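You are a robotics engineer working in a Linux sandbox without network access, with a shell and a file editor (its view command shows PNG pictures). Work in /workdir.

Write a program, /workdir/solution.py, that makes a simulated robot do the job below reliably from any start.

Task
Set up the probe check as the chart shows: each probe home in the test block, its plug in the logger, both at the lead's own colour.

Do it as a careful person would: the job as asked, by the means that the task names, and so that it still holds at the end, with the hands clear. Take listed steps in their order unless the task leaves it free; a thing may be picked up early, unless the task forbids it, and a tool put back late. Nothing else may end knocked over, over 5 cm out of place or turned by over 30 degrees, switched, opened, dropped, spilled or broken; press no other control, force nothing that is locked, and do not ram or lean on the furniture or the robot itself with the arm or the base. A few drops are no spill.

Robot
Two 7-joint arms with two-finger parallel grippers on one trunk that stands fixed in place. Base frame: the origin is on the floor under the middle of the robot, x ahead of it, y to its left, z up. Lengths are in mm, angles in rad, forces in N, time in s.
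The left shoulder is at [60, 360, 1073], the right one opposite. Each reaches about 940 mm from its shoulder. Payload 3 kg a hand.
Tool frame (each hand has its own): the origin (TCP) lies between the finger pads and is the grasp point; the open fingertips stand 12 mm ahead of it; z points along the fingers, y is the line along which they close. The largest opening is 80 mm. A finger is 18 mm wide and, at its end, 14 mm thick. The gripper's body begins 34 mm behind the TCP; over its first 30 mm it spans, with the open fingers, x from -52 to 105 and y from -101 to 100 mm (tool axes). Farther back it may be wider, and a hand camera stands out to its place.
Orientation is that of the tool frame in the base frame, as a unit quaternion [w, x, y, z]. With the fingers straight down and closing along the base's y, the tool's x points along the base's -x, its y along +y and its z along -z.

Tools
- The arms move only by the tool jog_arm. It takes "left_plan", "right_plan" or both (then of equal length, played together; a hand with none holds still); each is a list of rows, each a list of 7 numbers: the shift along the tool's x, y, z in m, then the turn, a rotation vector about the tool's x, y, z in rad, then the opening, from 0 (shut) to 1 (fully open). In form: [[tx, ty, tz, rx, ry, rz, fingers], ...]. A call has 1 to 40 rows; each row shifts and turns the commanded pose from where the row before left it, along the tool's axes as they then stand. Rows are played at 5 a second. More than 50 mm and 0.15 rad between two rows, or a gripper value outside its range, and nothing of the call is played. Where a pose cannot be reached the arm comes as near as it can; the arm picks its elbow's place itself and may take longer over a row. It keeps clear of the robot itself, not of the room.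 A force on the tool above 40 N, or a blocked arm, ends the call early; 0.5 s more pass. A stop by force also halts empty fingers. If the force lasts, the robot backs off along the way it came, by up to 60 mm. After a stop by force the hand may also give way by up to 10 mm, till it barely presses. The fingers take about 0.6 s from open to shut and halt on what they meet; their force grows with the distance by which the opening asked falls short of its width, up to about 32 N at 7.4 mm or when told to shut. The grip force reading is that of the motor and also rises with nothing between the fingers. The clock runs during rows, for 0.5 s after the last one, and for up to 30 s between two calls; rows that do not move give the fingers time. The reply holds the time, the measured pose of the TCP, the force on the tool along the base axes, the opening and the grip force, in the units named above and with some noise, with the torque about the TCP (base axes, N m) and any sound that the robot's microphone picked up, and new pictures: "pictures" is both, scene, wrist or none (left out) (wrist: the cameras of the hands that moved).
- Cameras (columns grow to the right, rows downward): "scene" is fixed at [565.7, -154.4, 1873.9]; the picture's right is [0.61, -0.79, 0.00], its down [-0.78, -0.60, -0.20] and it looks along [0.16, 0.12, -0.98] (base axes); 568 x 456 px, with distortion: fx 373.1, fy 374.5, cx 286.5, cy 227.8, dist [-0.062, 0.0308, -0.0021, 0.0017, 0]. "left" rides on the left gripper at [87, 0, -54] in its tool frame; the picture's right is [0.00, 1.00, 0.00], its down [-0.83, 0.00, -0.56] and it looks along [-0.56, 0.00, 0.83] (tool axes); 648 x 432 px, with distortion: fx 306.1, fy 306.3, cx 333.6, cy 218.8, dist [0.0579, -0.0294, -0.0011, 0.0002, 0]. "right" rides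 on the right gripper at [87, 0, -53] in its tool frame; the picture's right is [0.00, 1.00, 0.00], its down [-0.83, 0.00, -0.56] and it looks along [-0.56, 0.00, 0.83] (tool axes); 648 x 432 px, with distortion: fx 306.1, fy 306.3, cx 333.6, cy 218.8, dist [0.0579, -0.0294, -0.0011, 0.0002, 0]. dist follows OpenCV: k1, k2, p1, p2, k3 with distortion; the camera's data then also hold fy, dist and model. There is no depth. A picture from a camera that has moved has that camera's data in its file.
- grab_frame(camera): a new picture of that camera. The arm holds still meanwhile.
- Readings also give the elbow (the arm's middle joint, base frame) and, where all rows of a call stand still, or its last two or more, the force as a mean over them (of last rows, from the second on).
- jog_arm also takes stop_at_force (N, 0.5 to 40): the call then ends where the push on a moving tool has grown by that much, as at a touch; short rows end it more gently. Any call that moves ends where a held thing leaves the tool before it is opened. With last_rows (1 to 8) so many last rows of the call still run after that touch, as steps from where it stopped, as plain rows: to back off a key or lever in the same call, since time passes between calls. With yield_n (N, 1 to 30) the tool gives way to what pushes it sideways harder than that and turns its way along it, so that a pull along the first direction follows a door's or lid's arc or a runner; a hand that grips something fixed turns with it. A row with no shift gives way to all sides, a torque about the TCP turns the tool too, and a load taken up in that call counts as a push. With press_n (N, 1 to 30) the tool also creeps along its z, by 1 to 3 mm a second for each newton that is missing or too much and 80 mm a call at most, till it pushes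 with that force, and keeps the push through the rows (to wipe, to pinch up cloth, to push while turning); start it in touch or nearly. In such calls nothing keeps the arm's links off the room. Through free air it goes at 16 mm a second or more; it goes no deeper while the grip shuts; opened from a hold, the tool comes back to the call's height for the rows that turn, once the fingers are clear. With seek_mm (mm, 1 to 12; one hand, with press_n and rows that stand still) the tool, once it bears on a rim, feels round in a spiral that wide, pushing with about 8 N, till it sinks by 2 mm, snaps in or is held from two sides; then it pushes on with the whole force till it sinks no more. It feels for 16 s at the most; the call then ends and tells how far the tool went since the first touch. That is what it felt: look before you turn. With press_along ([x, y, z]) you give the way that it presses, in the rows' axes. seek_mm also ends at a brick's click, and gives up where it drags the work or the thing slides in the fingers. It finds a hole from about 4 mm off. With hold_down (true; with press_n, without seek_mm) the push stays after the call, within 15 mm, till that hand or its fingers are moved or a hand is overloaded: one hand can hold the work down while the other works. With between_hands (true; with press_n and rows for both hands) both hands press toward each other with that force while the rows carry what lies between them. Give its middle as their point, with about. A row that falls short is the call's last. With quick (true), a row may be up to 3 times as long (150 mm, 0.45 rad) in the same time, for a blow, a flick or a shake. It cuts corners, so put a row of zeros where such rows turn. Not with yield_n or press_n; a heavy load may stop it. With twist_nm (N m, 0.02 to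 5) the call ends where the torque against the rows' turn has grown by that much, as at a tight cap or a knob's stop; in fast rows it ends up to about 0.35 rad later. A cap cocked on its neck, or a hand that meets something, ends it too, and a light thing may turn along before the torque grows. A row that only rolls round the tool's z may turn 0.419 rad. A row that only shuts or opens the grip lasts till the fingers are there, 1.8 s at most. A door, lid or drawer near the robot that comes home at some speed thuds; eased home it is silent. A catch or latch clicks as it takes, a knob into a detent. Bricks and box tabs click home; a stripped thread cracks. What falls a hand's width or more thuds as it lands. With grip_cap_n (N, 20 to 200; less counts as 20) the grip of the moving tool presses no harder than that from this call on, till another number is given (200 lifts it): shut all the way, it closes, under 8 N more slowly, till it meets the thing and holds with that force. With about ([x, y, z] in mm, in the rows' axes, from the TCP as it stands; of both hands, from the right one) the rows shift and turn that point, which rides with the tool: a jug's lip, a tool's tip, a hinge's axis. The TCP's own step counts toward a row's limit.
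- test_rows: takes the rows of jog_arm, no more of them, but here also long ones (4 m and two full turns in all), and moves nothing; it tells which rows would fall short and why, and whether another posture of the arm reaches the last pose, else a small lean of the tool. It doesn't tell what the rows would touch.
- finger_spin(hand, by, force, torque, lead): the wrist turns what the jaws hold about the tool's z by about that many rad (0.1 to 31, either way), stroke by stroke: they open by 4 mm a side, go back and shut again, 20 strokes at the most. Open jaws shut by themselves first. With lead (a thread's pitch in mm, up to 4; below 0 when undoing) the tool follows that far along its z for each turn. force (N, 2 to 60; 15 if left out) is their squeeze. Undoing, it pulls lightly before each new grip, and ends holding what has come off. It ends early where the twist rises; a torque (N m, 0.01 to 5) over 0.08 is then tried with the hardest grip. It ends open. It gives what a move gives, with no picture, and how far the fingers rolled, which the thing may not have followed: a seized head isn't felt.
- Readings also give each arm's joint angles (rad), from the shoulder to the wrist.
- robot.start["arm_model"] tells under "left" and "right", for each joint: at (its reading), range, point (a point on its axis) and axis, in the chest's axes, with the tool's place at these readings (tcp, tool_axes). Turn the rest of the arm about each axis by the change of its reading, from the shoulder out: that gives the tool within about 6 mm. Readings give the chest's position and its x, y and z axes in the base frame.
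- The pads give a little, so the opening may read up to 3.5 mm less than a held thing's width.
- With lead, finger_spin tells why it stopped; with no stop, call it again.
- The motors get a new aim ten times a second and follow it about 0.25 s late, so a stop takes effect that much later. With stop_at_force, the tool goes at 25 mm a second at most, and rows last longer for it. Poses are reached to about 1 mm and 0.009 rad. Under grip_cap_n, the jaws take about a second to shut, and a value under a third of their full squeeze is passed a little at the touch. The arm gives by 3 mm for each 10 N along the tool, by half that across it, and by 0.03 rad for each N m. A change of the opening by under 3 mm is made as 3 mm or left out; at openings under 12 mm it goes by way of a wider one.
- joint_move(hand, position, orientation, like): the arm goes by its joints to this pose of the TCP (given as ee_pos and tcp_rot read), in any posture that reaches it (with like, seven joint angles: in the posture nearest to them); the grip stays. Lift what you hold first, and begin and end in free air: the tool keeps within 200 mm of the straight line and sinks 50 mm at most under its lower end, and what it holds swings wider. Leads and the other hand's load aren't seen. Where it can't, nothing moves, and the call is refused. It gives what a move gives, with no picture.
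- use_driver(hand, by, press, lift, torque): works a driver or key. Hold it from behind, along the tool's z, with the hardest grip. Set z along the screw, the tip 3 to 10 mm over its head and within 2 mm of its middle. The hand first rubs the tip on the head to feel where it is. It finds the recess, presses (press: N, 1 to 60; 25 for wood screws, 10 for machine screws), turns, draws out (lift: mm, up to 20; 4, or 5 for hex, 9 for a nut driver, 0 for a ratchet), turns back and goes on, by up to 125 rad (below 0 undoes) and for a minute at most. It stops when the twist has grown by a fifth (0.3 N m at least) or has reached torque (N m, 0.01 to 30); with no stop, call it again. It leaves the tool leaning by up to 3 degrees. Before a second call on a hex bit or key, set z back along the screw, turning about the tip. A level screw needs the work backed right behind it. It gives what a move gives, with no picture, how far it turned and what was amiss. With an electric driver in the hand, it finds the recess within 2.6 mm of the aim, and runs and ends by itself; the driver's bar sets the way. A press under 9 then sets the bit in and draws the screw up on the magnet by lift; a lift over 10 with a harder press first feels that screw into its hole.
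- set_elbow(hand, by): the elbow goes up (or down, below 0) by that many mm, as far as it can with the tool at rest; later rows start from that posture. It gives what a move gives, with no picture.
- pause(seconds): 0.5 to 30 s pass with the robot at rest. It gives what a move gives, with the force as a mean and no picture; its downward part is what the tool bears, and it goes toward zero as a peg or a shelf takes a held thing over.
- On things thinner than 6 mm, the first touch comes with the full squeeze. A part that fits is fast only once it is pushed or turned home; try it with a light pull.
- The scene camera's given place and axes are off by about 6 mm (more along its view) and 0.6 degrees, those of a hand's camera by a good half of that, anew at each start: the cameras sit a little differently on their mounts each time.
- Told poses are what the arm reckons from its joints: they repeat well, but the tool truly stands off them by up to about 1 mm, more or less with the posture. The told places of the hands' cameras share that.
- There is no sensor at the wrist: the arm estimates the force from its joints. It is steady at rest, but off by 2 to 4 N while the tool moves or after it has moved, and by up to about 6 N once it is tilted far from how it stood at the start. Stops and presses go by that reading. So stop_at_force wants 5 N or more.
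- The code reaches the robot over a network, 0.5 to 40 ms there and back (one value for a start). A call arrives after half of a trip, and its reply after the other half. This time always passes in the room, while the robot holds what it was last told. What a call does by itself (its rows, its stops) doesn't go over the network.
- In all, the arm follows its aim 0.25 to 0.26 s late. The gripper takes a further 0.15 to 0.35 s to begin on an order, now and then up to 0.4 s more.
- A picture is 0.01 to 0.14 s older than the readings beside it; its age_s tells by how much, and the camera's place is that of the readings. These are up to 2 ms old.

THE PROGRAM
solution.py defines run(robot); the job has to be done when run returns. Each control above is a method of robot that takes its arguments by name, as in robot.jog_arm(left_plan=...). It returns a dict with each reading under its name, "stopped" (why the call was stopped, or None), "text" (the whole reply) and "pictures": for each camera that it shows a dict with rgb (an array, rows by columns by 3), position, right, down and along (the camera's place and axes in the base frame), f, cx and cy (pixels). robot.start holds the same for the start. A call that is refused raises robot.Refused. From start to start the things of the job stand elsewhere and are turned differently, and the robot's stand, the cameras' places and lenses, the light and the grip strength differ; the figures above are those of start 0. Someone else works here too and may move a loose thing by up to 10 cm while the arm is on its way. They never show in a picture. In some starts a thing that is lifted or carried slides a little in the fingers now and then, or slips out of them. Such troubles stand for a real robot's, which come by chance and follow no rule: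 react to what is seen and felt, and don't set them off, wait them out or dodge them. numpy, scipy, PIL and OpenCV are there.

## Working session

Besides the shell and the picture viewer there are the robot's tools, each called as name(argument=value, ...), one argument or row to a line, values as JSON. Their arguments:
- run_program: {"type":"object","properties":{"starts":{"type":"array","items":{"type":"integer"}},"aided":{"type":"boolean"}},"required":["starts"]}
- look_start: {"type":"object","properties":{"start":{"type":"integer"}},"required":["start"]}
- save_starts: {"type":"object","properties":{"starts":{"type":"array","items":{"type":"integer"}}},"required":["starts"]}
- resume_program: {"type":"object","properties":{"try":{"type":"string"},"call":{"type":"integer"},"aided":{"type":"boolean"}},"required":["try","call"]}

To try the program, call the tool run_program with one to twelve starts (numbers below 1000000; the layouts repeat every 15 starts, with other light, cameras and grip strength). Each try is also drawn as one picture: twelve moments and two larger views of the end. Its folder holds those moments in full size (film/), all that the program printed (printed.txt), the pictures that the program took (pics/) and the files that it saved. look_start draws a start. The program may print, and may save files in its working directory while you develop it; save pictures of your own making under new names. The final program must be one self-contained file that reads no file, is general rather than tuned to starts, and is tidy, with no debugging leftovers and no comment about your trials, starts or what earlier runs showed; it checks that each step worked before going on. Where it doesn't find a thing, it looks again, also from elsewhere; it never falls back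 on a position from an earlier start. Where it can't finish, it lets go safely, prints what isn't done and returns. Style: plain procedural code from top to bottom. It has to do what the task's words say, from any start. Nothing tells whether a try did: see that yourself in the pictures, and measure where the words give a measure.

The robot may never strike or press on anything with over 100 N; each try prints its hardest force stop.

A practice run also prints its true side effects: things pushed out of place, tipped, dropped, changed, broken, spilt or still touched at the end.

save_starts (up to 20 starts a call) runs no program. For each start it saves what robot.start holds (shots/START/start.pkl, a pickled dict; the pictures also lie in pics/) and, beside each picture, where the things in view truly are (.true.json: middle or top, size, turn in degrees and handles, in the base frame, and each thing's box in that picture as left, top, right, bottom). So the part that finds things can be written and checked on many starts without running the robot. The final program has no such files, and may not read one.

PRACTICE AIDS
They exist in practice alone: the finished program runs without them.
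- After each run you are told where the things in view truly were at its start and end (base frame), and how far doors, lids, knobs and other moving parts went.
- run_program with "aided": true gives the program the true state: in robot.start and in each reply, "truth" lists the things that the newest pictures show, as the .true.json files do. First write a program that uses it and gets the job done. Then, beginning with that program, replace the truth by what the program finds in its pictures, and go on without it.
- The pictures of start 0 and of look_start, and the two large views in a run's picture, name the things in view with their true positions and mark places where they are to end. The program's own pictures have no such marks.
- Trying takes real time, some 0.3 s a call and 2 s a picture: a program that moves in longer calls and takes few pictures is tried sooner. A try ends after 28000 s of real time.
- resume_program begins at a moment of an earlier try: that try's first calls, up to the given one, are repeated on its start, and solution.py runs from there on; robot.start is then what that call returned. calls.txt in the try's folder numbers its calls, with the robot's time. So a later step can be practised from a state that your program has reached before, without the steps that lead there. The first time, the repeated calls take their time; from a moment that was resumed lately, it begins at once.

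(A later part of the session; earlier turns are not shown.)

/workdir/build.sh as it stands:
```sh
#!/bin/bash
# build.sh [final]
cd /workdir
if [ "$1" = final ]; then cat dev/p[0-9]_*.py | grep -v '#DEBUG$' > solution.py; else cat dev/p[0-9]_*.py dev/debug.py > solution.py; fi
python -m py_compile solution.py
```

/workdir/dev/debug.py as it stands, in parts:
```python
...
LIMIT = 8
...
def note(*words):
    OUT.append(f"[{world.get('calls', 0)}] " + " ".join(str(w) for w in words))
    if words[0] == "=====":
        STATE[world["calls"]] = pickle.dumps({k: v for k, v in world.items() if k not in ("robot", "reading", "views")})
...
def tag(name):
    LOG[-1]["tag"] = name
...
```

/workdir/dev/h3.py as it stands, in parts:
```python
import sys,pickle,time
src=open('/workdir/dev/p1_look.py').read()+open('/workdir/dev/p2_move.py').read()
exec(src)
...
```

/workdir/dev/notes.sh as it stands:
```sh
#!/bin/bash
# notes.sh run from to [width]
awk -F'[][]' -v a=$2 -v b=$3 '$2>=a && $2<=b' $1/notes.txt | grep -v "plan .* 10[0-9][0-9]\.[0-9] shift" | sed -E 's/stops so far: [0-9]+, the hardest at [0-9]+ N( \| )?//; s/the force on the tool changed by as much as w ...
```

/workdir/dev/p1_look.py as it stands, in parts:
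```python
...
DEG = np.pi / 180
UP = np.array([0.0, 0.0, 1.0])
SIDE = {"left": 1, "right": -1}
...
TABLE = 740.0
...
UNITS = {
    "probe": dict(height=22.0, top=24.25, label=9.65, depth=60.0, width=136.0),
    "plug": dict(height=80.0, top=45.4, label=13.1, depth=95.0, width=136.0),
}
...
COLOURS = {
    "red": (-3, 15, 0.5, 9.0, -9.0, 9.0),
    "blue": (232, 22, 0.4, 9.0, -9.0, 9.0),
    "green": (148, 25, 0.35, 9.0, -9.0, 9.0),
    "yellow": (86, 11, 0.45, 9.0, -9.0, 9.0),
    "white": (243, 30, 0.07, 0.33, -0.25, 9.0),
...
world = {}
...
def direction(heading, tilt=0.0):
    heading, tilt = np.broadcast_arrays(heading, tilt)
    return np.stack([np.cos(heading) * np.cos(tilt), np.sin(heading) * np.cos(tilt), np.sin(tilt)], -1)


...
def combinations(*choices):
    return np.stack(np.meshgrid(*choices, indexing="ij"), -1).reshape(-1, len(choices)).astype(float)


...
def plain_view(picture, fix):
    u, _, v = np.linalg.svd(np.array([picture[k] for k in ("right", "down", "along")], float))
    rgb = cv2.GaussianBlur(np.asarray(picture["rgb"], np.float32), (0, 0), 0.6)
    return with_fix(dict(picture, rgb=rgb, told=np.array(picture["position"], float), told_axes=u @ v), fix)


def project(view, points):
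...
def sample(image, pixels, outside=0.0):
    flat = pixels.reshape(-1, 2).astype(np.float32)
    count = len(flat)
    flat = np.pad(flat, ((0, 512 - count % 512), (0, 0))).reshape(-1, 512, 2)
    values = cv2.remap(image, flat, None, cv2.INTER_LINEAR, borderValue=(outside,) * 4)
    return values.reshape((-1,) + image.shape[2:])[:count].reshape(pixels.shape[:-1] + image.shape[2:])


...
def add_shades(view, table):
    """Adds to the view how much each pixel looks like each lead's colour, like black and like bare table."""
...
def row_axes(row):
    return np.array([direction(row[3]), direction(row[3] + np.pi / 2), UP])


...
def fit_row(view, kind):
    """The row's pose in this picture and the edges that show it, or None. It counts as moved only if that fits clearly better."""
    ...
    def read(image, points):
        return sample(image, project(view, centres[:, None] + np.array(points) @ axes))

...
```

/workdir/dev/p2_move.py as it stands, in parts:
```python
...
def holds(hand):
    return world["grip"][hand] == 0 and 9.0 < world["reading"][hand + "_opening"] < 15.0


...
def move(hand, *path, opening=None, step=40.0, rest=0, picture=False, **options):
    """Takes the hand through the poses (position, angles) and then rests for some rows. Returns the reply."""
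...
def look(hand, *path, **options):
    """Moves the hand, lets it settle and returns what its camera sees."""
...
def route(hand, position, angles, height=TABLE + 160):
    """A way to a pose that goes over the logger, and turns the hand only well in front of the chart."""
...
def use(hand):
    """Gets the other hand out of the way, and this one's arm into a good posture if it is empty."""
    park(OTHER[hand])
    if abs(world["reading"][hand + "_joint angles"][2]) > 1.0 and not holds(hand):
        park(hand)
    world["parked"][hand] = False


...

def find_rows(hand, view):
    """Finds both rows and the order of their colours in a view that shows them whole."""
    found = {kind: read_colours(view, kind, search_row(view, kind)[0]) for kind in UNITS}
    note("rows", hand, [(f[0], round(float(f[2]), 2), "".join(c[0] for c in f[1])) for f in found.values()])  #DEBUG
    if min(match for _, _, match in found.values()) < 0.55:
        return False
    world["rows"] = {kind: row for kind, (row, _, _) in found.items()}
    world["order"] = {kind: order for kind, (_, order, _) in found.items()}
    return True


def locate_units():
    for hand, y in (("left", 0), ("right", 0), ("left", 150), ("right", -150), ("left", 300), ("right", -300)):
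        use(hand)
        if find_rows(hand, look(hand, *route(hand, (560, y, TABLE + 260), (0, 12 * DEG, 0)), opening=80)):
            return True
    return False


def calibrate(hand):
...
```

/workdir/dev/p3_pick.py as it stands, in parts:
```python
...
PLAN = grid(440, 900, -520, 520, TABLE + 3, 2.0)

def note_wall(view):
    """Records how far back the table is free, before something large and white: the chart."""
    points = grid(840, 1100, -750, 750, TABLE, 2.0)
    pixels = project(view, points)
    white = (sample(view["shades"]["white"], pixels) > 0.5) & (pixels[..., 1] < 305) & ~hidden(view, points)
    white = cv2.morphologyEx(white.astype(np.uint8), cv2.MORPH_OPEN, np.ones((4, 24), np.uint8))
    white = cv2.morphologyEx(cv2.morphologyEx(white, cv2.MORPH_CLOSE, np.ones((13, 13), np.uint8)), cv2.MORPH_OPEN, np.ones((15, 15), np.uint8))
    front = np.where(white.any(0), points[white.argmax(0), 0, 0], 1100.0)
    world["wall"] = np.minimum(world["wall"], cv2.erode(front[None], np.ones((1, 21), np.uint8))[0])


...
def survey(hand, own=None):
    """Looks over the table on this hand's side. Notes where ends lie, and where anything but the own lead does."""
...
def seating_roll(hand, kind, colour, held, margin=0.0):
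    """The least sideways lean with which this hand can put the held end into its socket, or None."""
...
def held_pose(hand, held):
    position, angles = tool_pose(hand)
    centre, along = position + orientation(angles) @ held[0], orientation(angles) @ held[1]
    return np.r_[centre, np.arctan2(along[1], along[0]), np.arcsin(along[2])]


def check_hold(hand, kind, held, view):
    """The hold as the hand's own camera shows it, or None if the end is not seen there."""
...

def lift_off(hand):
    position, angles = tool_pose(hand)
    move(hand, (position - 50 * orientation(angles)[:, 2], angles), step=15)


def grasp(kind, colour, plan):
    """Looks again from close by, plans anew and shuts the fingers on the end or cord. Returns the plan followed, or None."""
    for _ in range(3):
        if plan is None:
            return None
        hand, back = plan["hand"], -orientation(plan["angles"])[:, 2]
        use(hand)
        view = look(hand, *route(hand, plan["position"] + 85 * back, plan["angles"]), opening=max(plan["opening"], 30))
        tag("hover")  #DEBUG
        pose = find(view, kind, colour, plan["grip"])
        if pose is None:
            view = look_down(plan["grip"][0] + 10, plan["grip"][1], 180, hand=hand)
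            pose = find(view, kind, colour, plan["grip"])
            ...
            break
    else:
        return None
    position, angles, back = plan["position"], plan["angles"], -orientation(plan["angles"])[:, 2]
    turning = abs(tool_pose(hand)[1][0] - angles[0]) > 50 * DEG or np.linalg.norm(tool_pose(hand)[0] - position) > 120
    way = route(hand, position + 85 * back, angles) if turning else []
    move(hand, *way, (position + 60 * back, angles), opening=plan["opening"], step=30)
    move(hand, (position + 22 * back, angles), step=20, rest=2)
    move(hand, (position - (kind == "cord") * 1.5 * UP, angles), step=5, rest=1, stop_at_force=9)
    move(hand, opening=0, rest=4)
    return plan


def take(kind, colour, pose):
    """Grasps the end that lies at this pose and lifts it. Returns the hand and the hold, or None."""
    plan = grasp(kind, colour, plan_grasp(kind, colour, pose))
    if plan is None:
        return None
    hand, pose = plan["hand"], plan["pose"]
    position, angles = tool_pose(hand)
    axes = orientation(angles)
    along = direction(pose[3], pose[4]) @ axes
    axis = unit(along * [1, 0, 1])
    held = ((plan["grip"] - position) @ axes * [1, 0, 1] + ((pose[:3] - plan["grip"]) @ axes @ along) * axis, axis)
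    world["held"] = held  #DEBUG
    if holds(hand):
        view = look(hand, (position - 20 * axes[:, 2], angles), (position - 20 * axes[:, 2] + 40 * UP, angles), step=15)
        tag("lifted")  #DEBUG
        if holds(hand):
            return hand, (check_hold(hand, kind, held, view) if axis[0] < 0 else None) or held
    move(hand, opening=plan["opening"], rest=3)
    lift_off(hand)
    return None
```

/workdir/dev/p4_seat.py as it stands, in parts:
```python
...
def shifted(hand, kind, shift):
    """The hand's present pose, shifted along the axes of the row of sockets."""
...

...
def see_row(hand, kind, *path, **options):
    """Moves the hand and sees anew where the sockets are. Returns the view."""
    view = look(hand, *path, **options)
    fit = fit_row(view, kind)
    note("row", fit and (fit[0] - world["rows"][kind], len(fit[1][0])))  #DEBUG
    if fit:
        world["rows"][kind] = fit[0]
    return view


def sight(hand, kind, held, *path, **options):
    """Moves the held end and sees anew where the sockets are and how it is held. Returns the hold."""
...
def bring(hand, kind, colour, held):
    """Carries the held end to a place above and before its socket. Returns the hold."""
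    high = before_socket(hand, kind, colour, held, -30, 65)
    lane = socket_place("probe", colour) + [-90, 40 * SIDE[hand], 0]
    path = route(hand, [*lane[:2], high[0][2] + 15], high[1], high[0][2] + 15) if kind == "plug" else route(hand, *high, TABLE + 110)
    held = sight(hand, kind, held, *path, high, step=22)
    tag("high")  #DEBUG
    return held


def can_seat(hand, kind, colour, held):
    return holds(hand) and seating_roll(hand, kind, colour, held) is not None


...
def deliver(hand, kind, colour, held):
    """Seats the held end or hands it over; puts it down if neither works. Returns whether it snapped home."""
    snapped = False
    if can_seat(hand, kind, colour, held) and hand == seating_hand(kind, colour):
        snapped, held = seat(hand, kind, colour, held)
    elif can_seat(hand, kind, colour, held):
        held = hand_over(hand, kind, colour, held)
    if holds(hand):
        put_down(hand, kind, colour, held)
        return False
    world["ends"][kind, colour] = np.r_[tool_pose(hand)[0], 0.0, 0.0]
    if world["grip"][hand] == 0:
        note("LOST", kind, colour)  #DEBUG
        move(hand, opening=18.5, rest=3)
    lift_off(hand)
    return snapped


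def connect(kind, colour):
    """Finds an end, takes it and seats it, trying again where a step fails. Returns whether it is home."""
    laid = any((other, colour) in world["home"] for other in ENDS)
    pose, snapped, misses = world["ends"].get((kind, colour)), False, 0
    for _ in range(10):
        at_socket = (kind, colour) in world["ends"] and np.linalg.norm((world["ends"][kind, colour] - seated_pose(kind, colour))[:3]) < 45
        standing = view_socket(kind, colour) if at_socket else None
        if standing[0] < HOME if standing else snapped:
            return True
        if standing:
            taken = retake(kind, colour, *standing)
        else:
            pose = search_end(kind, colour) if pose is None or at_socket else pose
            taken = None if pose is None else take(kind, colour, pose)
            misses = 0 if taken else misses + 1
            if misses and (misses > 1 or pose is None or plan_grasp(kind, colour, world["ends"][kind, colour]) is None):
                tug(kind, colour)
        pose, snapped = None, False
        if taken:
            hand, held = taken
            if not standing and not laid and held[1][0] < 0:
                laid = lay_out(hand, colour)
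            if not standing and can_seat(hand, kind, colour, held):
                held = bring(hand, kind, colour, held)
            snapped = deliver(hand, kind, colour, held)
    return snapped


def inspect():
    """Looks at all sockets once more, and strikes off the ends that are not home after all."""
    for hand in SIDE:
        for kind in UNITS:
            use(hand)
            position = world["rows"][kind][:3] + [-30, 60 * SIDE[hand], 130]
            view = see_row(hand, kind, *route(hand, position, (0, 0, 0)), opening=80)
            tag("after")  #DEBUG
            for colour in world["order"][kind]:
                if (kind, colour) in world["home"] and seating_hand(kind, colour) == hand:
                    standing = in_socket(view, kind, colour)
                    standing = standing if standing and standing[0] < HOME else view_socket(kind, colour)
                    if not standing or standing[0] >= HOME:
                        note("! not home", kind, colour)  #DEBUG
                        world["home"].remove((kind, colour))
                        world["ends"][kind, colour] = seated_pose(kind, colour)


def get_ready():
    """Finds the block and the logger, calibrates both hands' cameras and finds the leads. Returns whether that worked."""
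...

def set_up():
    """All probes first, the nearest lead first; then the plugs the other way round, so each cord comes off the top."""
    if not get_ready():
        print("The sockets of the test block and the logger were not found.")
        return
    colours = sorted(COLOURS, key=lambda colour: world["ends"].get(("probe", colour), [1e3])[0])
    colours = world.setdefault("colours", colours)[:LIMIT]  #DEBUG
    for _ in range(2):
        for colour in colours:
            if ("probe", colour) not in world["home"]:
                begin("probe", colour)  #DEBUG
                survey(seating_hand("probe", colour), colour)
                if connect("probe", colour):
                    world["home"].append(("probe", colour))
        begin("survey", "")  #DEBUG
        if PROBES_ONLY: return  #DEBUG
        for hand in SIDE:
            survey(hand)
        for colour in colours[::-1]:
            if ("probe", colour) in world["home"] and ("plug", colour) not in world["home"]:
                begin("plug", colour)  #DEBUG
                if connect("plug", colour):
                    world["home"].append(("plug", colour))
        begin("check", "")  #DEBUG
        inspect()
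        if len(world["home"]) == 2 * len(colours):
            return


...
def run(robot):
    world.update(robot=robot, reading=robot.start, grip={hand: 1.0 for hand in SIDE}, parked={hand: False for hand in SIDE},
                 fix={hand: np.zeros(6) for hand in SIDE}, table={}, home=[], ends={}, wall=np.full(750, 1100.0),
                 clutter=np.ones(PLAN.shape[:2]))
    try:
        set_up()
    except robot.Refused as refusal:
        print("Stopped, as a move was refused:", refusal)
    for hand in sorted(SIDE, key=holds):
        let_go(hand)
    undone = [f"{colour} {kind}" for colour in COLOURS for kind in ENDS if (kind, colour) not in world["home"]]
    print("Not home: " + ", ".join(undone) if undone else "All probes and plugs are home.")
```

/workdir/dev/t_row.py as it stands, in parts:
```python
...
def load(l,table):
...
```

View /workdir/pics/a.png

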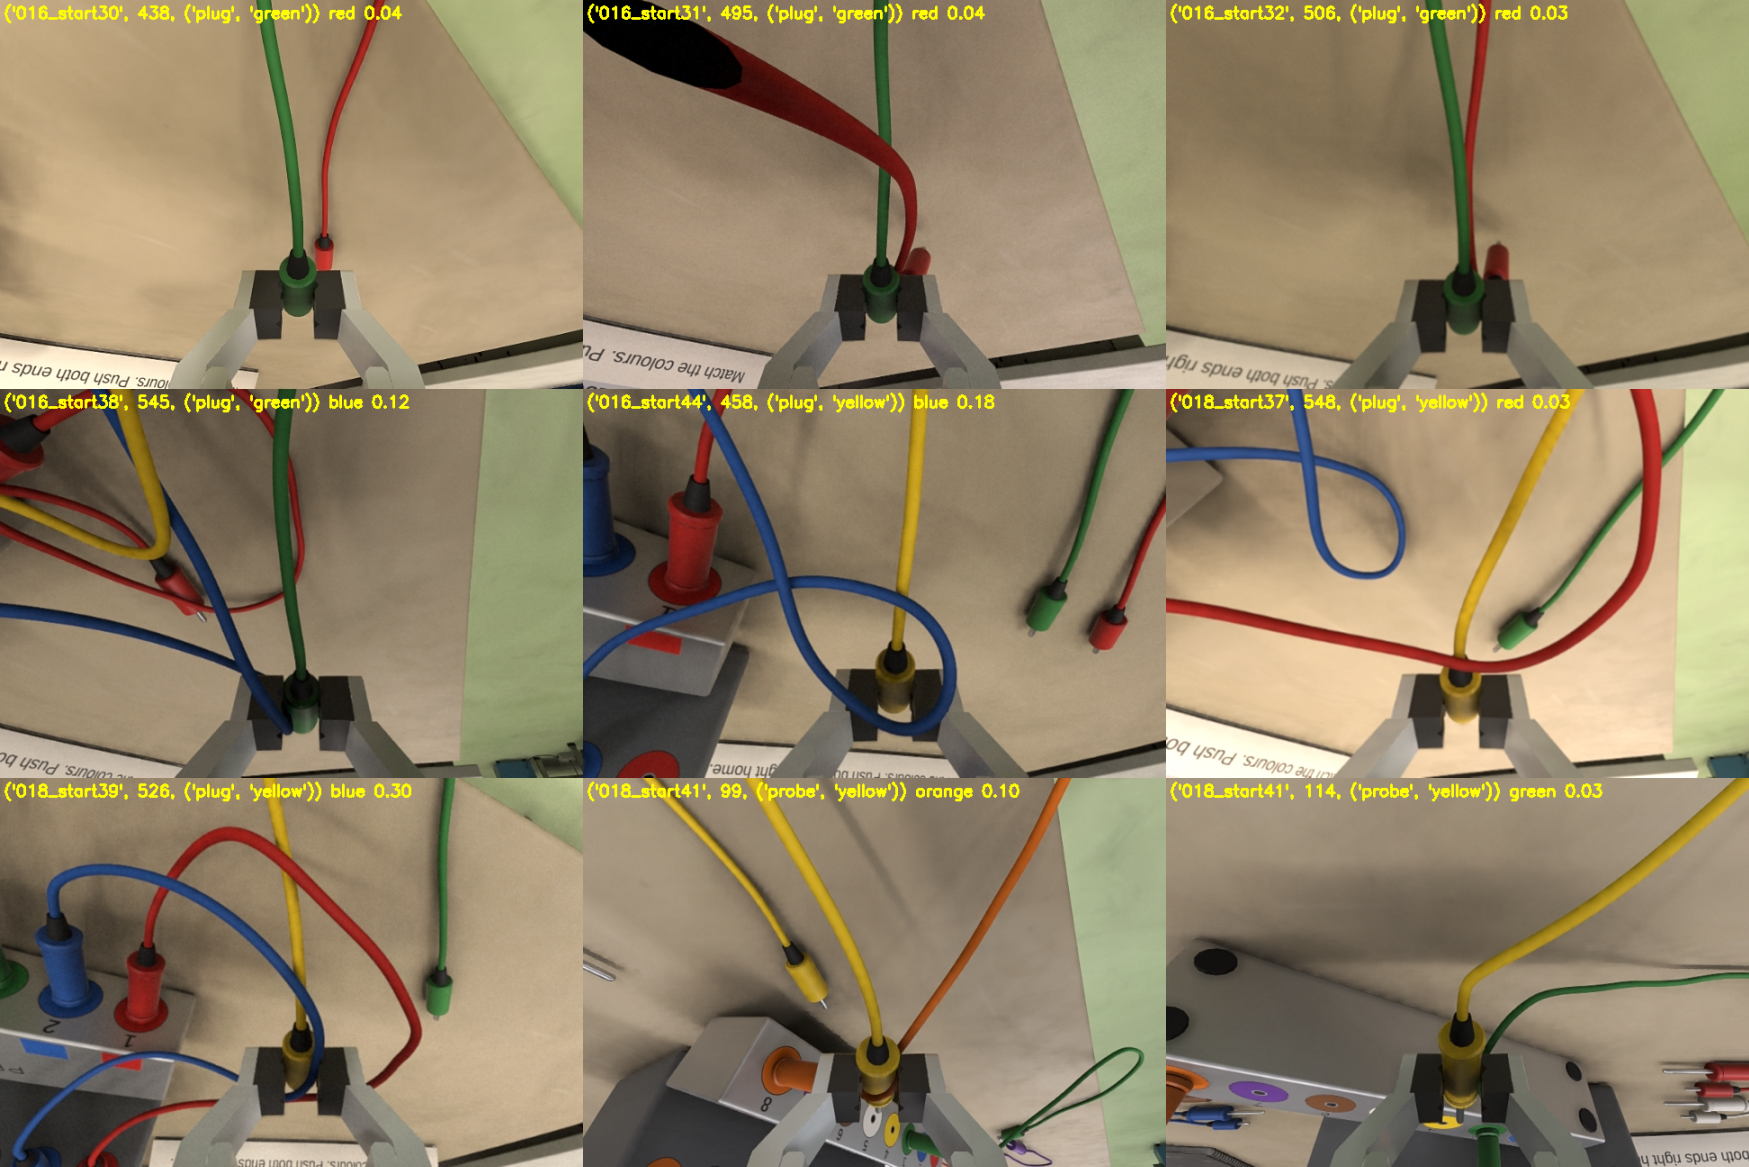

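```bash
cd /workdir && python - <<'E'
import pickle,glob,re,collections
C=collections.Counter();T=collections.Counter();runs=collections.Counter()
for run in sorted(glob.glob('runs/01[7-8]*')):
    if '41' in run: continue
    L={l['call']:l for l in pickle.load(open(run+'/log.pkl','rb'))}
    n=0
    for l in open(run+'/notes.txt'):
        m=re.match(r'\[(\d+)\] row (None|\()',l)
        if m:
            t=(L[int(m.group(1))].get('tag'),L[int(m.group(1))]['job'][0]);T[t]+=1
            if m.group(2)=='None': C[t]+=1;n+=1
            else:
                if n: runs[n]+=1
                n=0
print({k:(C[k],T[k]) for k in T});print(runs)
E
dev/notes.sh runs/018_start37 122 128; dev/notes.sh runs/018_start39 416 425
```

```text
{('high', 'probe'): (0, 72), ('near', 'probe'): (6, 230), ('entered', 'probe'): (3, 108), ('socket', 'probe'): (0, 110), ('retaken', 'probe'): (2, 38), ('high', 'plug'): (0, 57), ('near', 'plug'): (0, 119), ('entered', 'plug'): (1, 56), ('socket', 'plug'): (0, 56), ('after', 'check'): (0, 28)}
Counter({1: 4, 3: 2, 2: 1})
[122] r 328.6 [573.3 -28. 889.1] [0. 12.3 -0.1] err [0.4 -0.4 -0.9] F [0.4, 0.3, 0.5] o 12.2 
[123] r 330.5 [583.6 -29.1 836.7] [2.4 11.5 -0.2] err [-0.8 0. 0.] F [1.5, 0.2, 1.6] o 12.2 
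[123] row (([-0.16, -0.45, -0.4 , -0.]), 233)
[123] hold [1.83 -0.67 7.9] yaw 0.14 pitch 10.54 share 0.94
[123] steady [697.21 109.57 803.79] 142 0 28 147.79038899420175
[124] l 335.3 [695.8 114.3 813.4] [2. -0.1 -30.5] err [-1.2 -1.3 -0.4] F [1.0, 0.5, 2.4] o 0.0 
[125] l 336.8 [697.4 109.1 803.7] [2.1 -0.3 -30.4] err [0.2 -0.5 5.9] F [0.2, -7.4, 9.6] o 0.3 stopped in row 5 (left hand): the force on the tool passed its limit at 40 N (the readings are from after the stop)
[126] l 338.8 [697.2 110.1 803.3] [2.1 0.3 -30.3] err F [-1.4, 1.6, 26.7] o 0.0 
[127] r 341.7 [598.7 -29.1 770.6] [2. 10.7 -0.2] err [-0.1 0.1 -0.1] F [-1.7, 1.9, 0.4] H[-1.3, 1.5, 26.8] o 12.2 
[127] row (([0.12, 0.36, 0.01, -0.]), 106)
[127] hold [2.38 -0.56 7.23] yaw 0.08 pitch 10.87 share 0.88
[127] offset [-15.84 -0.09 0.25] [0.1 -0.19]
[128] r 344.5 [606.4 -29.1 770.1] [2. 10.7 -0.2] err [-0.1 -0.4 -0.2] F [-1.1, -0.2, 0.5] H[-1.4, 1.5, 26.7] o 12.2 
[128] row (([0.02, 0.25, -0.05, -0.]), 109)
[128] hold [2.31 -0.34 7.54] yaw 0.05 pitch 10.82 share 0.82
[128] offset [-7.97 -0.41 -0.44]
[416] l 1002.4 [728.7 94. 881.9] [-1.8 11.8 -0.3] err [0.4 0.2 -0.3] F [-0.4, 1.5, -1.0] o 49.8 
[416] row (([0.16, 0.07, 0.24, -0.]), 247)
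[416] in socket blue plug -0.5 [0. 0.] [745.75 93.34 820.75] 0.94
[416] ===== plug white 1002.4
[416] plan left 19.7 shift -2.5 slant 0 [-29. 12. 0.] open 18 depth 8.4 room 3 spare 88 False
[416] plan right 3.2 shift -2.5 slant 0 [-29. 12. 0.] open 18 depth 8.4 room 3 spare 185 True
[417] l 1008.4 [388.5 449.7 1029.3] [0. 0.3 -0.3] err [-1.5 -0.3 -0.7] F [0.1, 0.7, -0.3] o 49.8 
[418] r 1012.1 [602.9 -125.8 837.3] [-29.4 11.7 -0.3] err [0.4 -0.7 -0.5] F [-0.6, -0.3, 0.5] o 30.0 
[418] hover [624.36 -138.58 746.4 -0.52 0.]
[418] plan left 19.1 shift -2.5 slant 0 [-30. 12. 0.] open 23 depth 8.4 room 3 spare 84 False
[418] plan right 2.6 shift -2.5 slant 0 [-30. 12. 0.] open 23 depth 8.4 room 3 spare 185 True
[419] r 1016.1 [610.1 -130.5 813.5] [-29.7 12.3 0.4] err [0.3 -0.2 0.2] F [-0.8, -0.6, 1.2] o 23.0 
[420] r 1017.4 [616.3 -134.2 776.4] [-29.6 12. -0.1] err [-0.4 0. 0.3] F [-1.7, -0.1, -0.7] o 23.0 
[421] r 1019.2 [621.1 -136.4 754.4] [-29.6 12. -0.1] err [0.4 0.1 -0.2] F [-0.3, -1.2, 0.5] o 23.0 stopped in row 6 (right hand): the force on the tool passed its limit at 40 N (the readings are from after the 
[422] r 1020.9 [621.1 -136.4 754.4] [-29.6 12. -0.1] err F [-0.7, -1.1, 0.3] o 11.8 
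[423] r 1023.0 [617.7 -134.4 813.5] [-29.6 12. -0.1] err [0.2 -0.1 -0.5] F [-1.7, -0.6, 0.7] o 11.8 
[423] hold [-0.93 0.53 9.06] yaw 0.33 pitch 12.32 share 0.89
[424] r 1028.5 [695.4 -1.3 893.9] [-2.4 12.3 0.1] err [-0.4 0.2 0.1] F [-1.0, 0.3, 0.4] o 11.8 
[424] row (([-0.7 , -0.28, -0.38, -0.]), 317)
[424] hold [-0.1 0.74 8.53] yaw -0.04 pitch 12.54 share 0.81
[424] steady [787.56 135.44 884.08] 142 0 28 68.79452050132318
[425] l 1033.6 [787.9 141. 893.7] [-2.1 -0. -42.3] err [0.1 -0.4 -0.4] F [-1.4, 2.2, -0.7] o 0.0 
```

```bash
cd /workdir && for r in runs/01[3-8]*; do echo -n "$r "; grep -o "hardest at [0-9]* N" $r/notes.txt | awk '{print $3}' | sort -n | uniq | tr '\n' ' '; echo; done; grep -h "passed its limit" runs/01[3-8]*/notes.txt | sed -E 's/ +/ /g' | cut -c1-330 | head -20
```

```text
runs/013_start16 
runs/013_start21 40 
runs/013_start23 40 
runs/013_start27 40 43 
runs/014_start27 
runs/015_start21 
runs/016_start30 
runs/016_start31 
runs/016_start32 
runs/016_start33 40 
runs/016_start36 
runs/016_start38 
runs/016_start42 40 
runs/016_start44 40 
runs/017_start34 
runs/017_start45 40 
runs/018_start35 
runs/018_start37 40 
runs/018_start39 40 
runs/018_start40 
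runs/018_start41 40 
runs/018_start43 
runs/018_start49 
runs/018_start60 
[39] r 114.4 [ 639.5 -175.6 770.5] [-0.2 10. 0.1] err [-4.4 -0.3 0.3] F [2.7, 0.3, -2.7] o 12.4 stops so far: 1, the hardest at 40 N | stopped in row 5 (left hand): the force on the tool passed its limit at 40 N (the readings are from after the stop); the commanded pose is now the measured one
[62] r 155.0 [ 641.8 -182.8 764.5] [ 4.6 5.2 -0.2] err [-10.2 -1. -1.3] F [-2.9, -1.3, 1.4] o 9.0 stops so far: 2, the hardest at 40 N | stopped in row 4 (left hand): the force on the tool passed its limit at 40 N (the readings are from after the stop); the commanded pose is now the measured one
[178] r 435.0 [ 766.4 -134.3 828.6] [ 4.1 10.7 -0.3] err [-0.2 -0.4 -0.2] F [-2.8, -3.3, 1.6] o 11.5 heard: snap | stops so far: 4, the hardest at 40 N | stopped in row 2 (left hand): the force on the tool passed its limit at 40 N (the readings are from after the stop); the commanded pose is now the measured one
[38] r 113.5 [ 627.4 -130.5 770.1] [ 0.9 11. -0.1] err [-2.3 0.1 -1.1] F [-0.8, -0.9, 0.3] o 12.2 stops so far: 1, the hardest at 40 N | stopped in row 4 (left hand): the force on the tool passed its limit at 40 N (the readings are from after the stop); the commanded pose is now the measured one
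[165] l 412.8 [752.8 61.1 828.5] [ 1.2 11.6 0.3] err [ 0.6 0.3 -0.4] F [1.8, -0.9, -0.4] H[0.7, 4.5, 10.5] o 11.8 stops so far: 2, the hardest at 40 N | stopped in row 2 (right hand): the force on the tool passed its limit at 40 N (the readings are from after the stop); the commanded pose is now the measured one
[41] l 115.3 [633.7 3. 767.1] [-0.6 10.4 0.1] err [-11.7 0.4 -1.3] F [3.1, 0.3, 0.9] H[-0.1, 5.8, 10.5] o 12.2 stops so far: 1, the hardest at 40 N | stopped in row 2 (right hand): the force on the tool passed its limit at 40 N (the readings are from after the stop); the commanded pose is now the measured one
[69] l 158.8 [622.2 2.7 763.3] [-3. 0.7 0.9] err [-18.2 0.9 -1.1] F [-8.8, 2.8, 2.4] o 9.4 stops so far: 2, the hardest at 43 N | stopped in row 4 (left hand): the force on the tool passed its limit at 43 N (the readings are from after the stop); the commanded pose is now the measured one
[89] l 193.3 [630.7 3.5 766.4] [-4.3 1.7 1. ] err [-13.1 1. -0.3] F [-8.5, 3.4, 1.8] o 9.0 stops so far: 3, the hardest at 43 N | stopped in row 4 (left hand): the force on the tool passed its limit at 41 N (the readings are from after the stop); the commanded pose is now the measured one
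[166] r 396.6 [ 635.7 -126.6 767.4] [-2.3 5.5 0.5] err [-4.9 -0.6 -0.9] F [-0.3, 0.4, 2.9] o 10.1 stops so far: 4, the hardest at 43 N | stopped in row 5 (left hand): the force on the tool passed its limit at 40 N (the readings are from after the stop); the commanded pose is now the measured one
[169] r 399.7 [ 638.4 -126.9 767. ] [-2. 4.7 0.3] err [-2.2 -0.2 0.1] F [-4.9, -0.9, 3.8] o 10.1 stops so far: 5, the hardest at 43 N | stopped in row 2 (left hand): the force on the tool passed its limit at 40 N (the readings are from after the stop); the commanded pose is now the measured one
[179] r 408.7 [609.3 10.3 765.7] [-1.3 5.6 0.1] err [-2.1 0.1 -1.1] F [-0.9, -1.3, 0.4] o 9.2 stops so far: 1, the hardest at 40 N | stopped in row 2 (left hand): the force on the tool passed its limit at 40 N (the readings are from after the stop); the commanded pose is now the measured one
[185] r 415.1 [619.1 10.6 766.5] [-1.1 5. -0.1] err [ 0.3 -0.1 0.1] F [-1.8, -0.8, 0.1] o 9.4 heard: snap | stops so far: 2, the hardest at 40 N | stopped in row 2 (left hand): the force on the tool passed its limit at 40 N (the readings are from after the stop); the commanded pose is now the measured one
[356] l 789.4 [619.8 38.4 765.7] [-2.5 5.5 -0.1] err [-1.2 0.5 -0.7] F [-0.2, -1.8, -0.4] o 9.7 stops so far: 1, the hardest at 40 N | stopped in row 2 (right hand): the force on the tool passed its limit at 40 N (the readings are from after the stop); the commanded pose is now the measured one
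[362] l 795.8 [624.5 38.3 765. ] [-2.6 4.9 0.1] err [-2.1 0.5 -1.2] F [-0.2, 1.0, -0.1] o 9.8 stops so far: 2, the hardest at 40 N | stopped in row 2 (right hand): the force on the tool passed its limit at 40 N (the readings are from after the stop); the commanded pose is now the measured one
[368] l 802.2 [630. 38.9 764.3] [-2.8 4.1 0.2] err [-1.9 0.7 -0.3] F [-0.5, 2.6, -0.6] o 10.3 stops so far: 3, the hardest at 40 N | stopped in row 1 (right hand): the force on the tool passed its limit at 40 N (the readings are from after the stop); the commanded pose is now the measured one
[370] l 805.5 [629.9 38.3 763.7] [-2.8 3.7 0.5] err [-3. -0.6 -0.5] F [-2.3, 1.0, 0.5] o 12.1 stops so far: 4, the hardest at 40 N | stopped in row 2 (right hand): the force on the tool passed its limit at 40 N (the readings are from after the stop); the commanded pose is now the measured one
[396] r 906.9 [ 693.7 -141.5 757.9] [-6.7 18. -0.1] err [-0.3 1. 2.7] F [0.3, 0.3, -0.4] o 27.0 stops so far: 1, the hardest at 40 N | stopped in row 6 (right hand): the force on the tool passed its limit at 40 N (the readings are from after the stop); the commanded pose is now the measured one
[154] r 356.4 [626.3 -95.5 767.3] [ 2.7 14.6 -0.1] err [ 0.7 -0.2 -0.2] F [4.7, 2.3, -3.4] o 12.3 stops so far: 1, the hardest at 40 N | stopped in row 2 (left hand): the force on the tool passed its limit at 40 N (the readings are from after the stop); the commanded pose is now the measured one
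[125] l 336.8 [697.4 109.1 803.7] [ 2.1 -0.3 -30.4] err [ 0.2 -0.5 5.9] F [0.2, -7.4, 9.6] o 0.3 stops so far: 1, the hardest at 40 N | stopped in row 5 (left hand): the force on the tool passed its limit at 40 N (the readings are from after the stop); the commanded pose is now the measured one
[421] r 1019.2 [ 621.1 -136.4 754.4] [-29.6 12. -0.1] err [ 0.4 0.1 -0.2] F [-0.3, -1.2, 0.5] o 23.0 stops so far: 1, the hardest at 40 N | stopped in row 6 (right hand): the force on the tool passed its limit at 40 N (the readings are from after the stop); the commanded pose is now the measured onegrep: runs/014_start27/notes.txt: No such file or directory
grep: runs/015_start21/notes.txt: No such file or directory
```

```bash
cd /workdir && cat > dev/t_moved.py <<'E'
import pickle,glob,sys,numpy as np,re
for run in sorted(sum((glob.glob(a) for a in sys.argv[1:]),[])):
    try: L=pickle.load(open(run+'/log.pkl','rb'))
    except Exception: continue
    last={};touched=set()
    for l in L:
        job=l.get('job') or ('','')
        if l.get('tag')=='lifted': touched.add(job[1])
        for t in l.get('truth') or []:
            n=t['name']; c=t.get('centre') or t.get('top') or t.get('middle')
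            if c is None: continue
            c=np.array(c,float)
            if n in last and n.split()[0] not in touched and np.linalg.norm(c-last[n][0])>8:
                print(run[5:],n,last[n][1],'->',l['call'],job,l.get('tag'),(c-last[n][0]).round())
            last[n]=(c,l['call'])
E
python dev/t_moved.py 'runs/01[3-8]*' | grep -v start41 | head -60
```

```text
013_start27 red lead 141 -> 146 ('probe', 'purple') high [-47. -42.   0.]
013_start27 red probe 141 -> 146 ('probe', 'purple') high [-72. -65.   1.]
016_start36 blue lead 291 -> 296 ('probe', 'brown') high [-51.  38.  -1.]
016_start36 blue probe 291 -> 296 ('probe', 'brown') high [-4. 27.  1.]
016_start42 red lead 102 -> 107 ('probe', 'purple') high [-79. -67.   1.]
016_start42 red probe 102 -> 107 ('probe', 'purple') high [-53. -49.   0.]
017_start45 blue lead 352 -> 358 ('probe', 'blue') tugged [-39. -56.   3.]
017_start45 blue probe 352 -> 358 ('probe', 'blue') tugged [ -51. -135.    3.]
017_start45 blue plug 352 -> 358 ('probe', 'blue') tugged [ -3. -18.   1.]
017_start45 blue probe 358 -> 361 ('probe', 'blue') search [-10.   5.  -2.]
018_start37 brown lead 118 -> 123 ('probe', 'orange') high [-90. 155.   2.]
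018_start39 white lead 210 -> 215 ('probe', 'red') high [ -60. -122.   -3.]
018_start39 white probe 210 -> 215 ('probe', 'red') high [  2. -38.   1.]
018_start39 white plug 210 -> 215 ('probe', 'red') high [-17. -30.   1.]
018_start60 blue lead 330 -> 336 ('probe', 'blue') tugged [-35. -67.   4.]
018_start60 blue probe 330 -> 336 ('probe', 'blue') tugged [ -36. -146.    1.]
018_start60 blue plug 330 -> 336 ('probe', 'blue') tugged [ -6. -20.   1.]
```

```bash
cd /workdir && cat > dev/t_row3.py <<'E'
import pickle,glob,sys,numpy as np,re,time
np.set_printoptions(precision=2,suppress=True)
src=''.join(open(f'dev/{n}.py').read() for n in('p1_look','p2_move','p3_pick','p4_seat'))
exec('\n'.join(l for l in src.split('\n') if not l.endswith('#DEBUG')))
n=0;none={'probe':0,'plug':0};T=0;D=[]
for run in sorted(glob.glob('runs/01[7-8]*')):
    if '41' in run: continue
    L=pickle.load(open(run+'/log.pkl','rb'))
    for l in L:
        if l.get('tag')=='survey':
            v=add_shades(plain_view(l['pic'],l['fix']),l['table']); world['rows']=dict(l['rows']); world['order']=l['order']; n+=1
            for kind in UNITS:
                t=time.time(); f=fit_row(v,kind); T+=time.time()-t
                if f is None: none[kind]+=1
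                else:
                    d=f[0]-l['rows'][kind]; D.append(np.abs(d))
                    if np.linalg.norm(d[:3])>2.5: print(run,l['call'],kind,d,len(f[1][0]))
print(n,none,T/n,np.percentile(D,[50,95,100],axis=0))
E
python dev/t_row3.py
```

```text
runs/017_start45 21 probe [-0.57 -2.45 -0.01 -0.  ] 139
runs/017_start45 349 probe [-0.06 -2.59 -0.03 -0.  ] 152
136 {'probe': 1, 'plug': 0} 0.2282649138394524 [[0.16 0.18 0.05 0.  ]
 [0.63 1.2  0.26 0.  ]
 [0.82 2.59 0.41 0.  ]]
```

```bash
cd /workdir && mkdir -p dev/old5 && cp dev/p[1-4]_*.py dev/debug.py dev/old5/ && python - <<'E'
import re
def sub(f,a,b):
    s=open(f).read(); assert s.count(a)==1,(f,a,s.count(a)); open(f,'w').write(s.replace(a,b))
f='dev/p2_move.py'
sub(f,'''def locate_units():
    for hand, y in (("left", 0), ("right", 0), ("left", 150), ("right", -150), ("left", 300), ("right", -300)):
        use(hand)
        if find_rows(hand, look(hand, *route(hand, (560, y, TABLE + 260), (0, 12 * DEG, 0)), opening=80)):
            return True
    return False
''','''def locate_units():
    """Looks for the block and the logger from one place after another, unless they are located. Returns whether they are."""
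    for hand, y in (("left", 0), ("right", 0), ("left", 150), ("right", -150), ("left", 300), ("right", -300)):
        if not world["located"]:
            use(hand)
            world["located"] = find_rows(look(hand, *route(hand, (560, y, TABLE + 260), (0, 12 * DEG, 0)), opening=80))
    return world["located"]
''')
sub(f,'def find_rows(hand, view):','def find_rows(view):')
sub(f,'note("rows", hand, [','note("rows", [')
f='dev/p3_pick.py'
sub(f,'''        note_wall(view)
''','''        note_wall(view)
        for kind in UNITS:
            fit = fit_row(view, kind)
            if fit and np.linalg.norm(fit[0] - world["rows"][kind]) > 5:
                note("! moved", kind, (fit[0] - world["rows"][kind]).round())  #DEBUG
                world["rows"][kind] = fit[0]
''')
sub(f,'''def lift_off(hand):''','''def snagged(hand, colour, held, view):
    """Whether the cord of another lead shows across the held probe."""
    pose = held_pose(hand, held)
    axes = np.array([direction(pose[3], pose[4]), direction(pose[3] + np.pi / 2), UP])
    pixels = project(view, pose[:3] + combinations(np.arange(-19, 19, 2), np.arange(-4.5, 5, 1.5), [6.0]) @ axes)
    return any(sample(view["shades"][other], pixels).mean() > 0.05 for other in COLOURS if other not in (colour, "white", "brown"))


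def lift_off(hand):''')
sub(f,'''    move(hand, (position - (kind == "cord") * 1.5 * UP, angles), step=5, rest=1, stop_at_force=9)
    move(hand, opening=0, rest=4)
    return plan
''','''    began = move(hand, (position - (kind == "cord") * 1.5 * UP, angles), step=5, rest=1, stop_at_force=9)["t"]
    return dict(plan, soft=move(hand, opening=0, rest=4)["t"] - began > 4.0)
''')
sub(f,'''    """Looks again from close by, plans anew and shuts the fingers on the end or cord. Returns the plan followed, or None."""''',
'''    """Looks again from close by, plans anew and shuts the fingers on the end or cord. Returns the plan followed, or None.

    The plan is marked soft if the fingers were slow to come to rest, as on a cord.
    """''')
sub(f,'''    """Grasps the end that lies at this pose and lifts it. Returns the hand and the hold, or None."""''',
'''    """Grasps the end at this pose and lifts it, unless a cord is caught with it. Returns the hand and the hold, or None."""''')
sub(f,'''    if holds(hand):
        view = look(hand, (position - 20 * axes[:, 2], angles), (position - 20 * axes[:, 2] + 40 * UP, angles), step=15)
        tag("lifted")  #DEBUG
        if holds(hand):
            return hand, (check_hold(hand, kind, held, view) if axis[0] < 0 else None) or held
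    move(hand, opening=plan["opening"], rest=3)
''','''    if holds(hand) and not plan["soft"]:
        view = look(hand, (position - 20 * axes[:, 2], angles), (position - 20 * axes[:, 2] + 40 * UP, angles), step=15)
        tag("lifted")  #DEBUG
        held = (check_hold(hand, kind, held, view) if axis[0] < 0 else None) or held
        if holds(hand) and not (kind == "probe" and snagged(hand, colour, held, view)):
            return hand, held
        if holds(hand):
            move(hand, (position - 20 * axes[:, 2], angles), (position + UP, angles), step=5, stop_at_force=8)
    note("! refused", plan["soft"], world["reading"][hand + "_opening"])  #DEBUG
    move(hand, opening=plan["opening"], rest=3)
''')
f='dev/p4_seat.py'
sub(f,'''    if fit:
        world["rows"][kind] = fit[0]
    return view
''','''    if fit:
        world["rows"][kind] = fit[0]
    return dict(view, row_seen=bool(fit))
''')
sub(f,'''    held = sight(hand, kind, held, *path, high, step=22)
    tag("high")  #DEBUG
    return held
''','''    view = see_row(hand, kind, *path, high, step=22)
    tag("high")  #DEBUG
    world["located"] = view["row_seen"] or see_row(hand, kind, shifted(hand, kind, [-10, 0, 50]), step=20)["row_seen"]
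    return (check_hold(hand, kind, held, view) if view["row_seen"] else None) or held
''')
sub(f,'''    return holds(hand) and seating_roll(hand, kind, colour, held) is not None''','''    return world["located"] and holds(hand) and seating_roll(hand, kind, colour, held) is not None''')
sub(f,'''    for _ in range(10):
        at_socket =''','''    for _ in range(10):
        if not locate_units():
            return False
        at_socket =''')
sub(f,'''def set_up():
    """All probes first, the nearest lead first; then the plugs the other way round, so each cord comes off the top."""
    if not get_ready():
        print("The sockets of the test block and the logger were not found.")
        return
    colours = sorted(COLOURS, key=lambda colour: world["ends"].get(("probe", colour), [1e3])[0])
    colours = world.setdefault("colours", colours)[:LIMIT]  #DEBUG
    for _ in range(2):
        for colour in colours:
            if ("probe", colour) not in world["home"]:
''','''def from_front(colour):
    """How far a probe lies from the space in front of the block, which the cords of seated probes will cover."""
    row = world["rows"]["probe"]
    offset = row_axes(row) @ (world["ends"].get(("probe", colour), np.full(3, 1e4))[:3] - row[:3])
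    return np.hypot(1.5 * max(offset[0] + 80, 0), offset[1])


def set_up():
    """All probes first, from the block's front outward; then the plugs the other way round, so each cord comes off the top."""
    if not get_ready():
        return
    colours = sorted(COLOURS, key=from_front)
    colours = world.setdefault("colours", colours)[:LIMIT]  #DEBUG
    for _ in range(2):
        for colour in colours:
            if world["located"] and ("probe", colour) not in world["home"]:
''')
sub(f,'''        for hand in SIDE:
            survey(hand)
        for colour in colours[::-1]:
            if ("probe", colour) in world["home"] and ("plug", colour) not in world["home"]:
''','''        for hand in SIDE:
            survey(hand)
        for colour in [colour for kind, colour in reversed(world["home"]) if kind == "probe"]:
            if world["located"] and ("plug", colour) not in world["home"]:
''')
sub(f,'''        if len(world["home"]) == 2 * len(colours):
            return''','''        if len(world["home"]) == 2 * len(colours) or not world["located"]:
            return''')
sub(f,'''fix={hand: np.zeros(6) for hand in SIDE}, table={}, home=[], ends={}, wall=np.full(750, 1100.0),
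                 clutter=np.ones(PLAN.shape[:2]))''','''fix={hand: np.zeros(6) for hand in SIDE}, table={}, located=False, home=[], ends={},
                 wall=np.full(750, 1100.0), clutter=np.ones(PLAN.shape[:2]))''')
sub(f,'''    undone = [''','''    if not world["located"]:
        print("The sockets of the test block and the logger could not be found.")
    undone = [''')
E
./build.sh && python - <<'E'
import pickle,glob,sys,numpy as np,re
src=''.join(open(f'/workdir/dev/{n}.py').read() for n in('p1_look','p2_move','p3_pick','p4_seat'))
exec('\n'.join(l for l in src.split('\n') if not l.endswith('#DEBUG')))
seen={}
for run in sorted(glob.glob('/workdir/runs/01[4-8]*')):
    try: S=pickle.load(open(run+'/state.pkl','rb'))
    except Exception as e: continue
    if not S: continue
    st=int(re.search(r'start(\d+)',run).group(1))
    w=pickle.loads(S[min(S)])
    if not w.get('home'): seen[st%15]=w
for k in sorted(seen):
    world.clear();world.update(seen[k])
    print(k,' '.join(f"{c}:{from_front(c):.0f}" for c in sorted(COLOURS,key=from_front)))
n=0
for run in sorted(glob.glob('/workdir/runs/01[5-8]*')):
    try: L=pickle.load(open(run+'/log.pkl','rb'))
    except Exception as e: continue
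    for l in L:
        if l.get('tag')=='lifted' and l['job'][0]=='probe':
            v=add_shades(plain_view(l['pic'],l['fix']),l['table']); n+=1
            tool_pose=lambda h:l['pose']
            if snagged(l['hand'],l['job'][1],l['held'],v): print(run,l['call'])
print(n)
E
```

```text
0 orange:128 green:177 purple:268 yellow:273 red:308 brown:327 blue:472 white:509
1 orange:115 purple:234 green:247 yellow:261 red:312 brown:335 blue:432 white:475
2 yellow:129 green:200 orange:238 purple:260 brown:310 red:336 blue:424 white:484
3 green:197 orange:203 yellow:254 purple:255 red:340 brown:362 white:444 blue:481
4 orange:175 green:227 purple:273 yellow:288 red:341 brown:358 white:487 blue:488
5 orange:110 green:232 yellow:250 purple:270 brown:339 red:343 white:431 blue:505
6 orange:181 green:198 yellow:248 purple:259 brown:291 red:323 blue:383 white:412
7 yellow:92 orange:230 green:233 purple:265 brown:307 red:317 blue:456 white:483
8 green:150 yellow:185 orange:196 purple:293 red:312 brown:326 blue:411 white:462
9 green:167 purple:278 yellow:283 orange:286 red:319 brown:379 white:443 blue:522
10 green:195 yellow:207 orange:222 purple:257 red:319 brown:358 white:407 blue:490
11 yellow:114 green:132 orange:262 purple:286 red:310 brown:320 white:416 blue:431
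12 orange:148 purple:179 yellow:261 green:289 red:297 brown:365 white:449 blue:503
13 green:121 orange:224 purple:303 yellow:305 brown:328 red:340 white:444 blue:464
14 orange:175 purple:191 green:279 yellow:286 red:299 brown:321 white:436 blue:457
/workdir/runs/018_start41 99
155
```

```bash
cd /workdir && python - <<'E'
def sub(f,a,b):
    s=open(f).read(); assert s.count(a)==1,(f,a,s.count(a)); open(f,'w').write(s.replace(a,b))
f='dev/p4_seat.py'
sub(f,'''def from_front(colour):
    """How far a probe lies from the space in front of the block, which the cords of seated probes will cover."""
    row = world["rows"]["probe"]
    offset = row_axes(row) @ (world["ends"].get(("probe", colour), np.full(3, 1e4))[:3] - row[:3])
    return np.hypot(1.5 * max(offset[0] + 80, 0), offset[1])
''','''def turn_of(colour):
    """Probes in front of the block come first, before seated ones cover them; the others follow from near to far."""
    row = world["rows"]["probe"]
    back, aside, _ = row_axes(row) @ (world["ends"].get(("probe", colour), np.full(3, 1e4))[:3] - row[:3])
    return (0, abs(aside)) if back < 0 and abs(aside) < UNITS["probe"]["width"] + 50 else (1, back)
''')
sub(f,'"""All probes first, from the block\'s front outward; then the plugs the other way round, so each cord comes off the top."""','"""All probes first; then the plugs the other way round, so that each cord comes off the top."""')
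sub(f,'key=from_front','key=turn_of')
E
./build.sh
```

```text
(no output)
```

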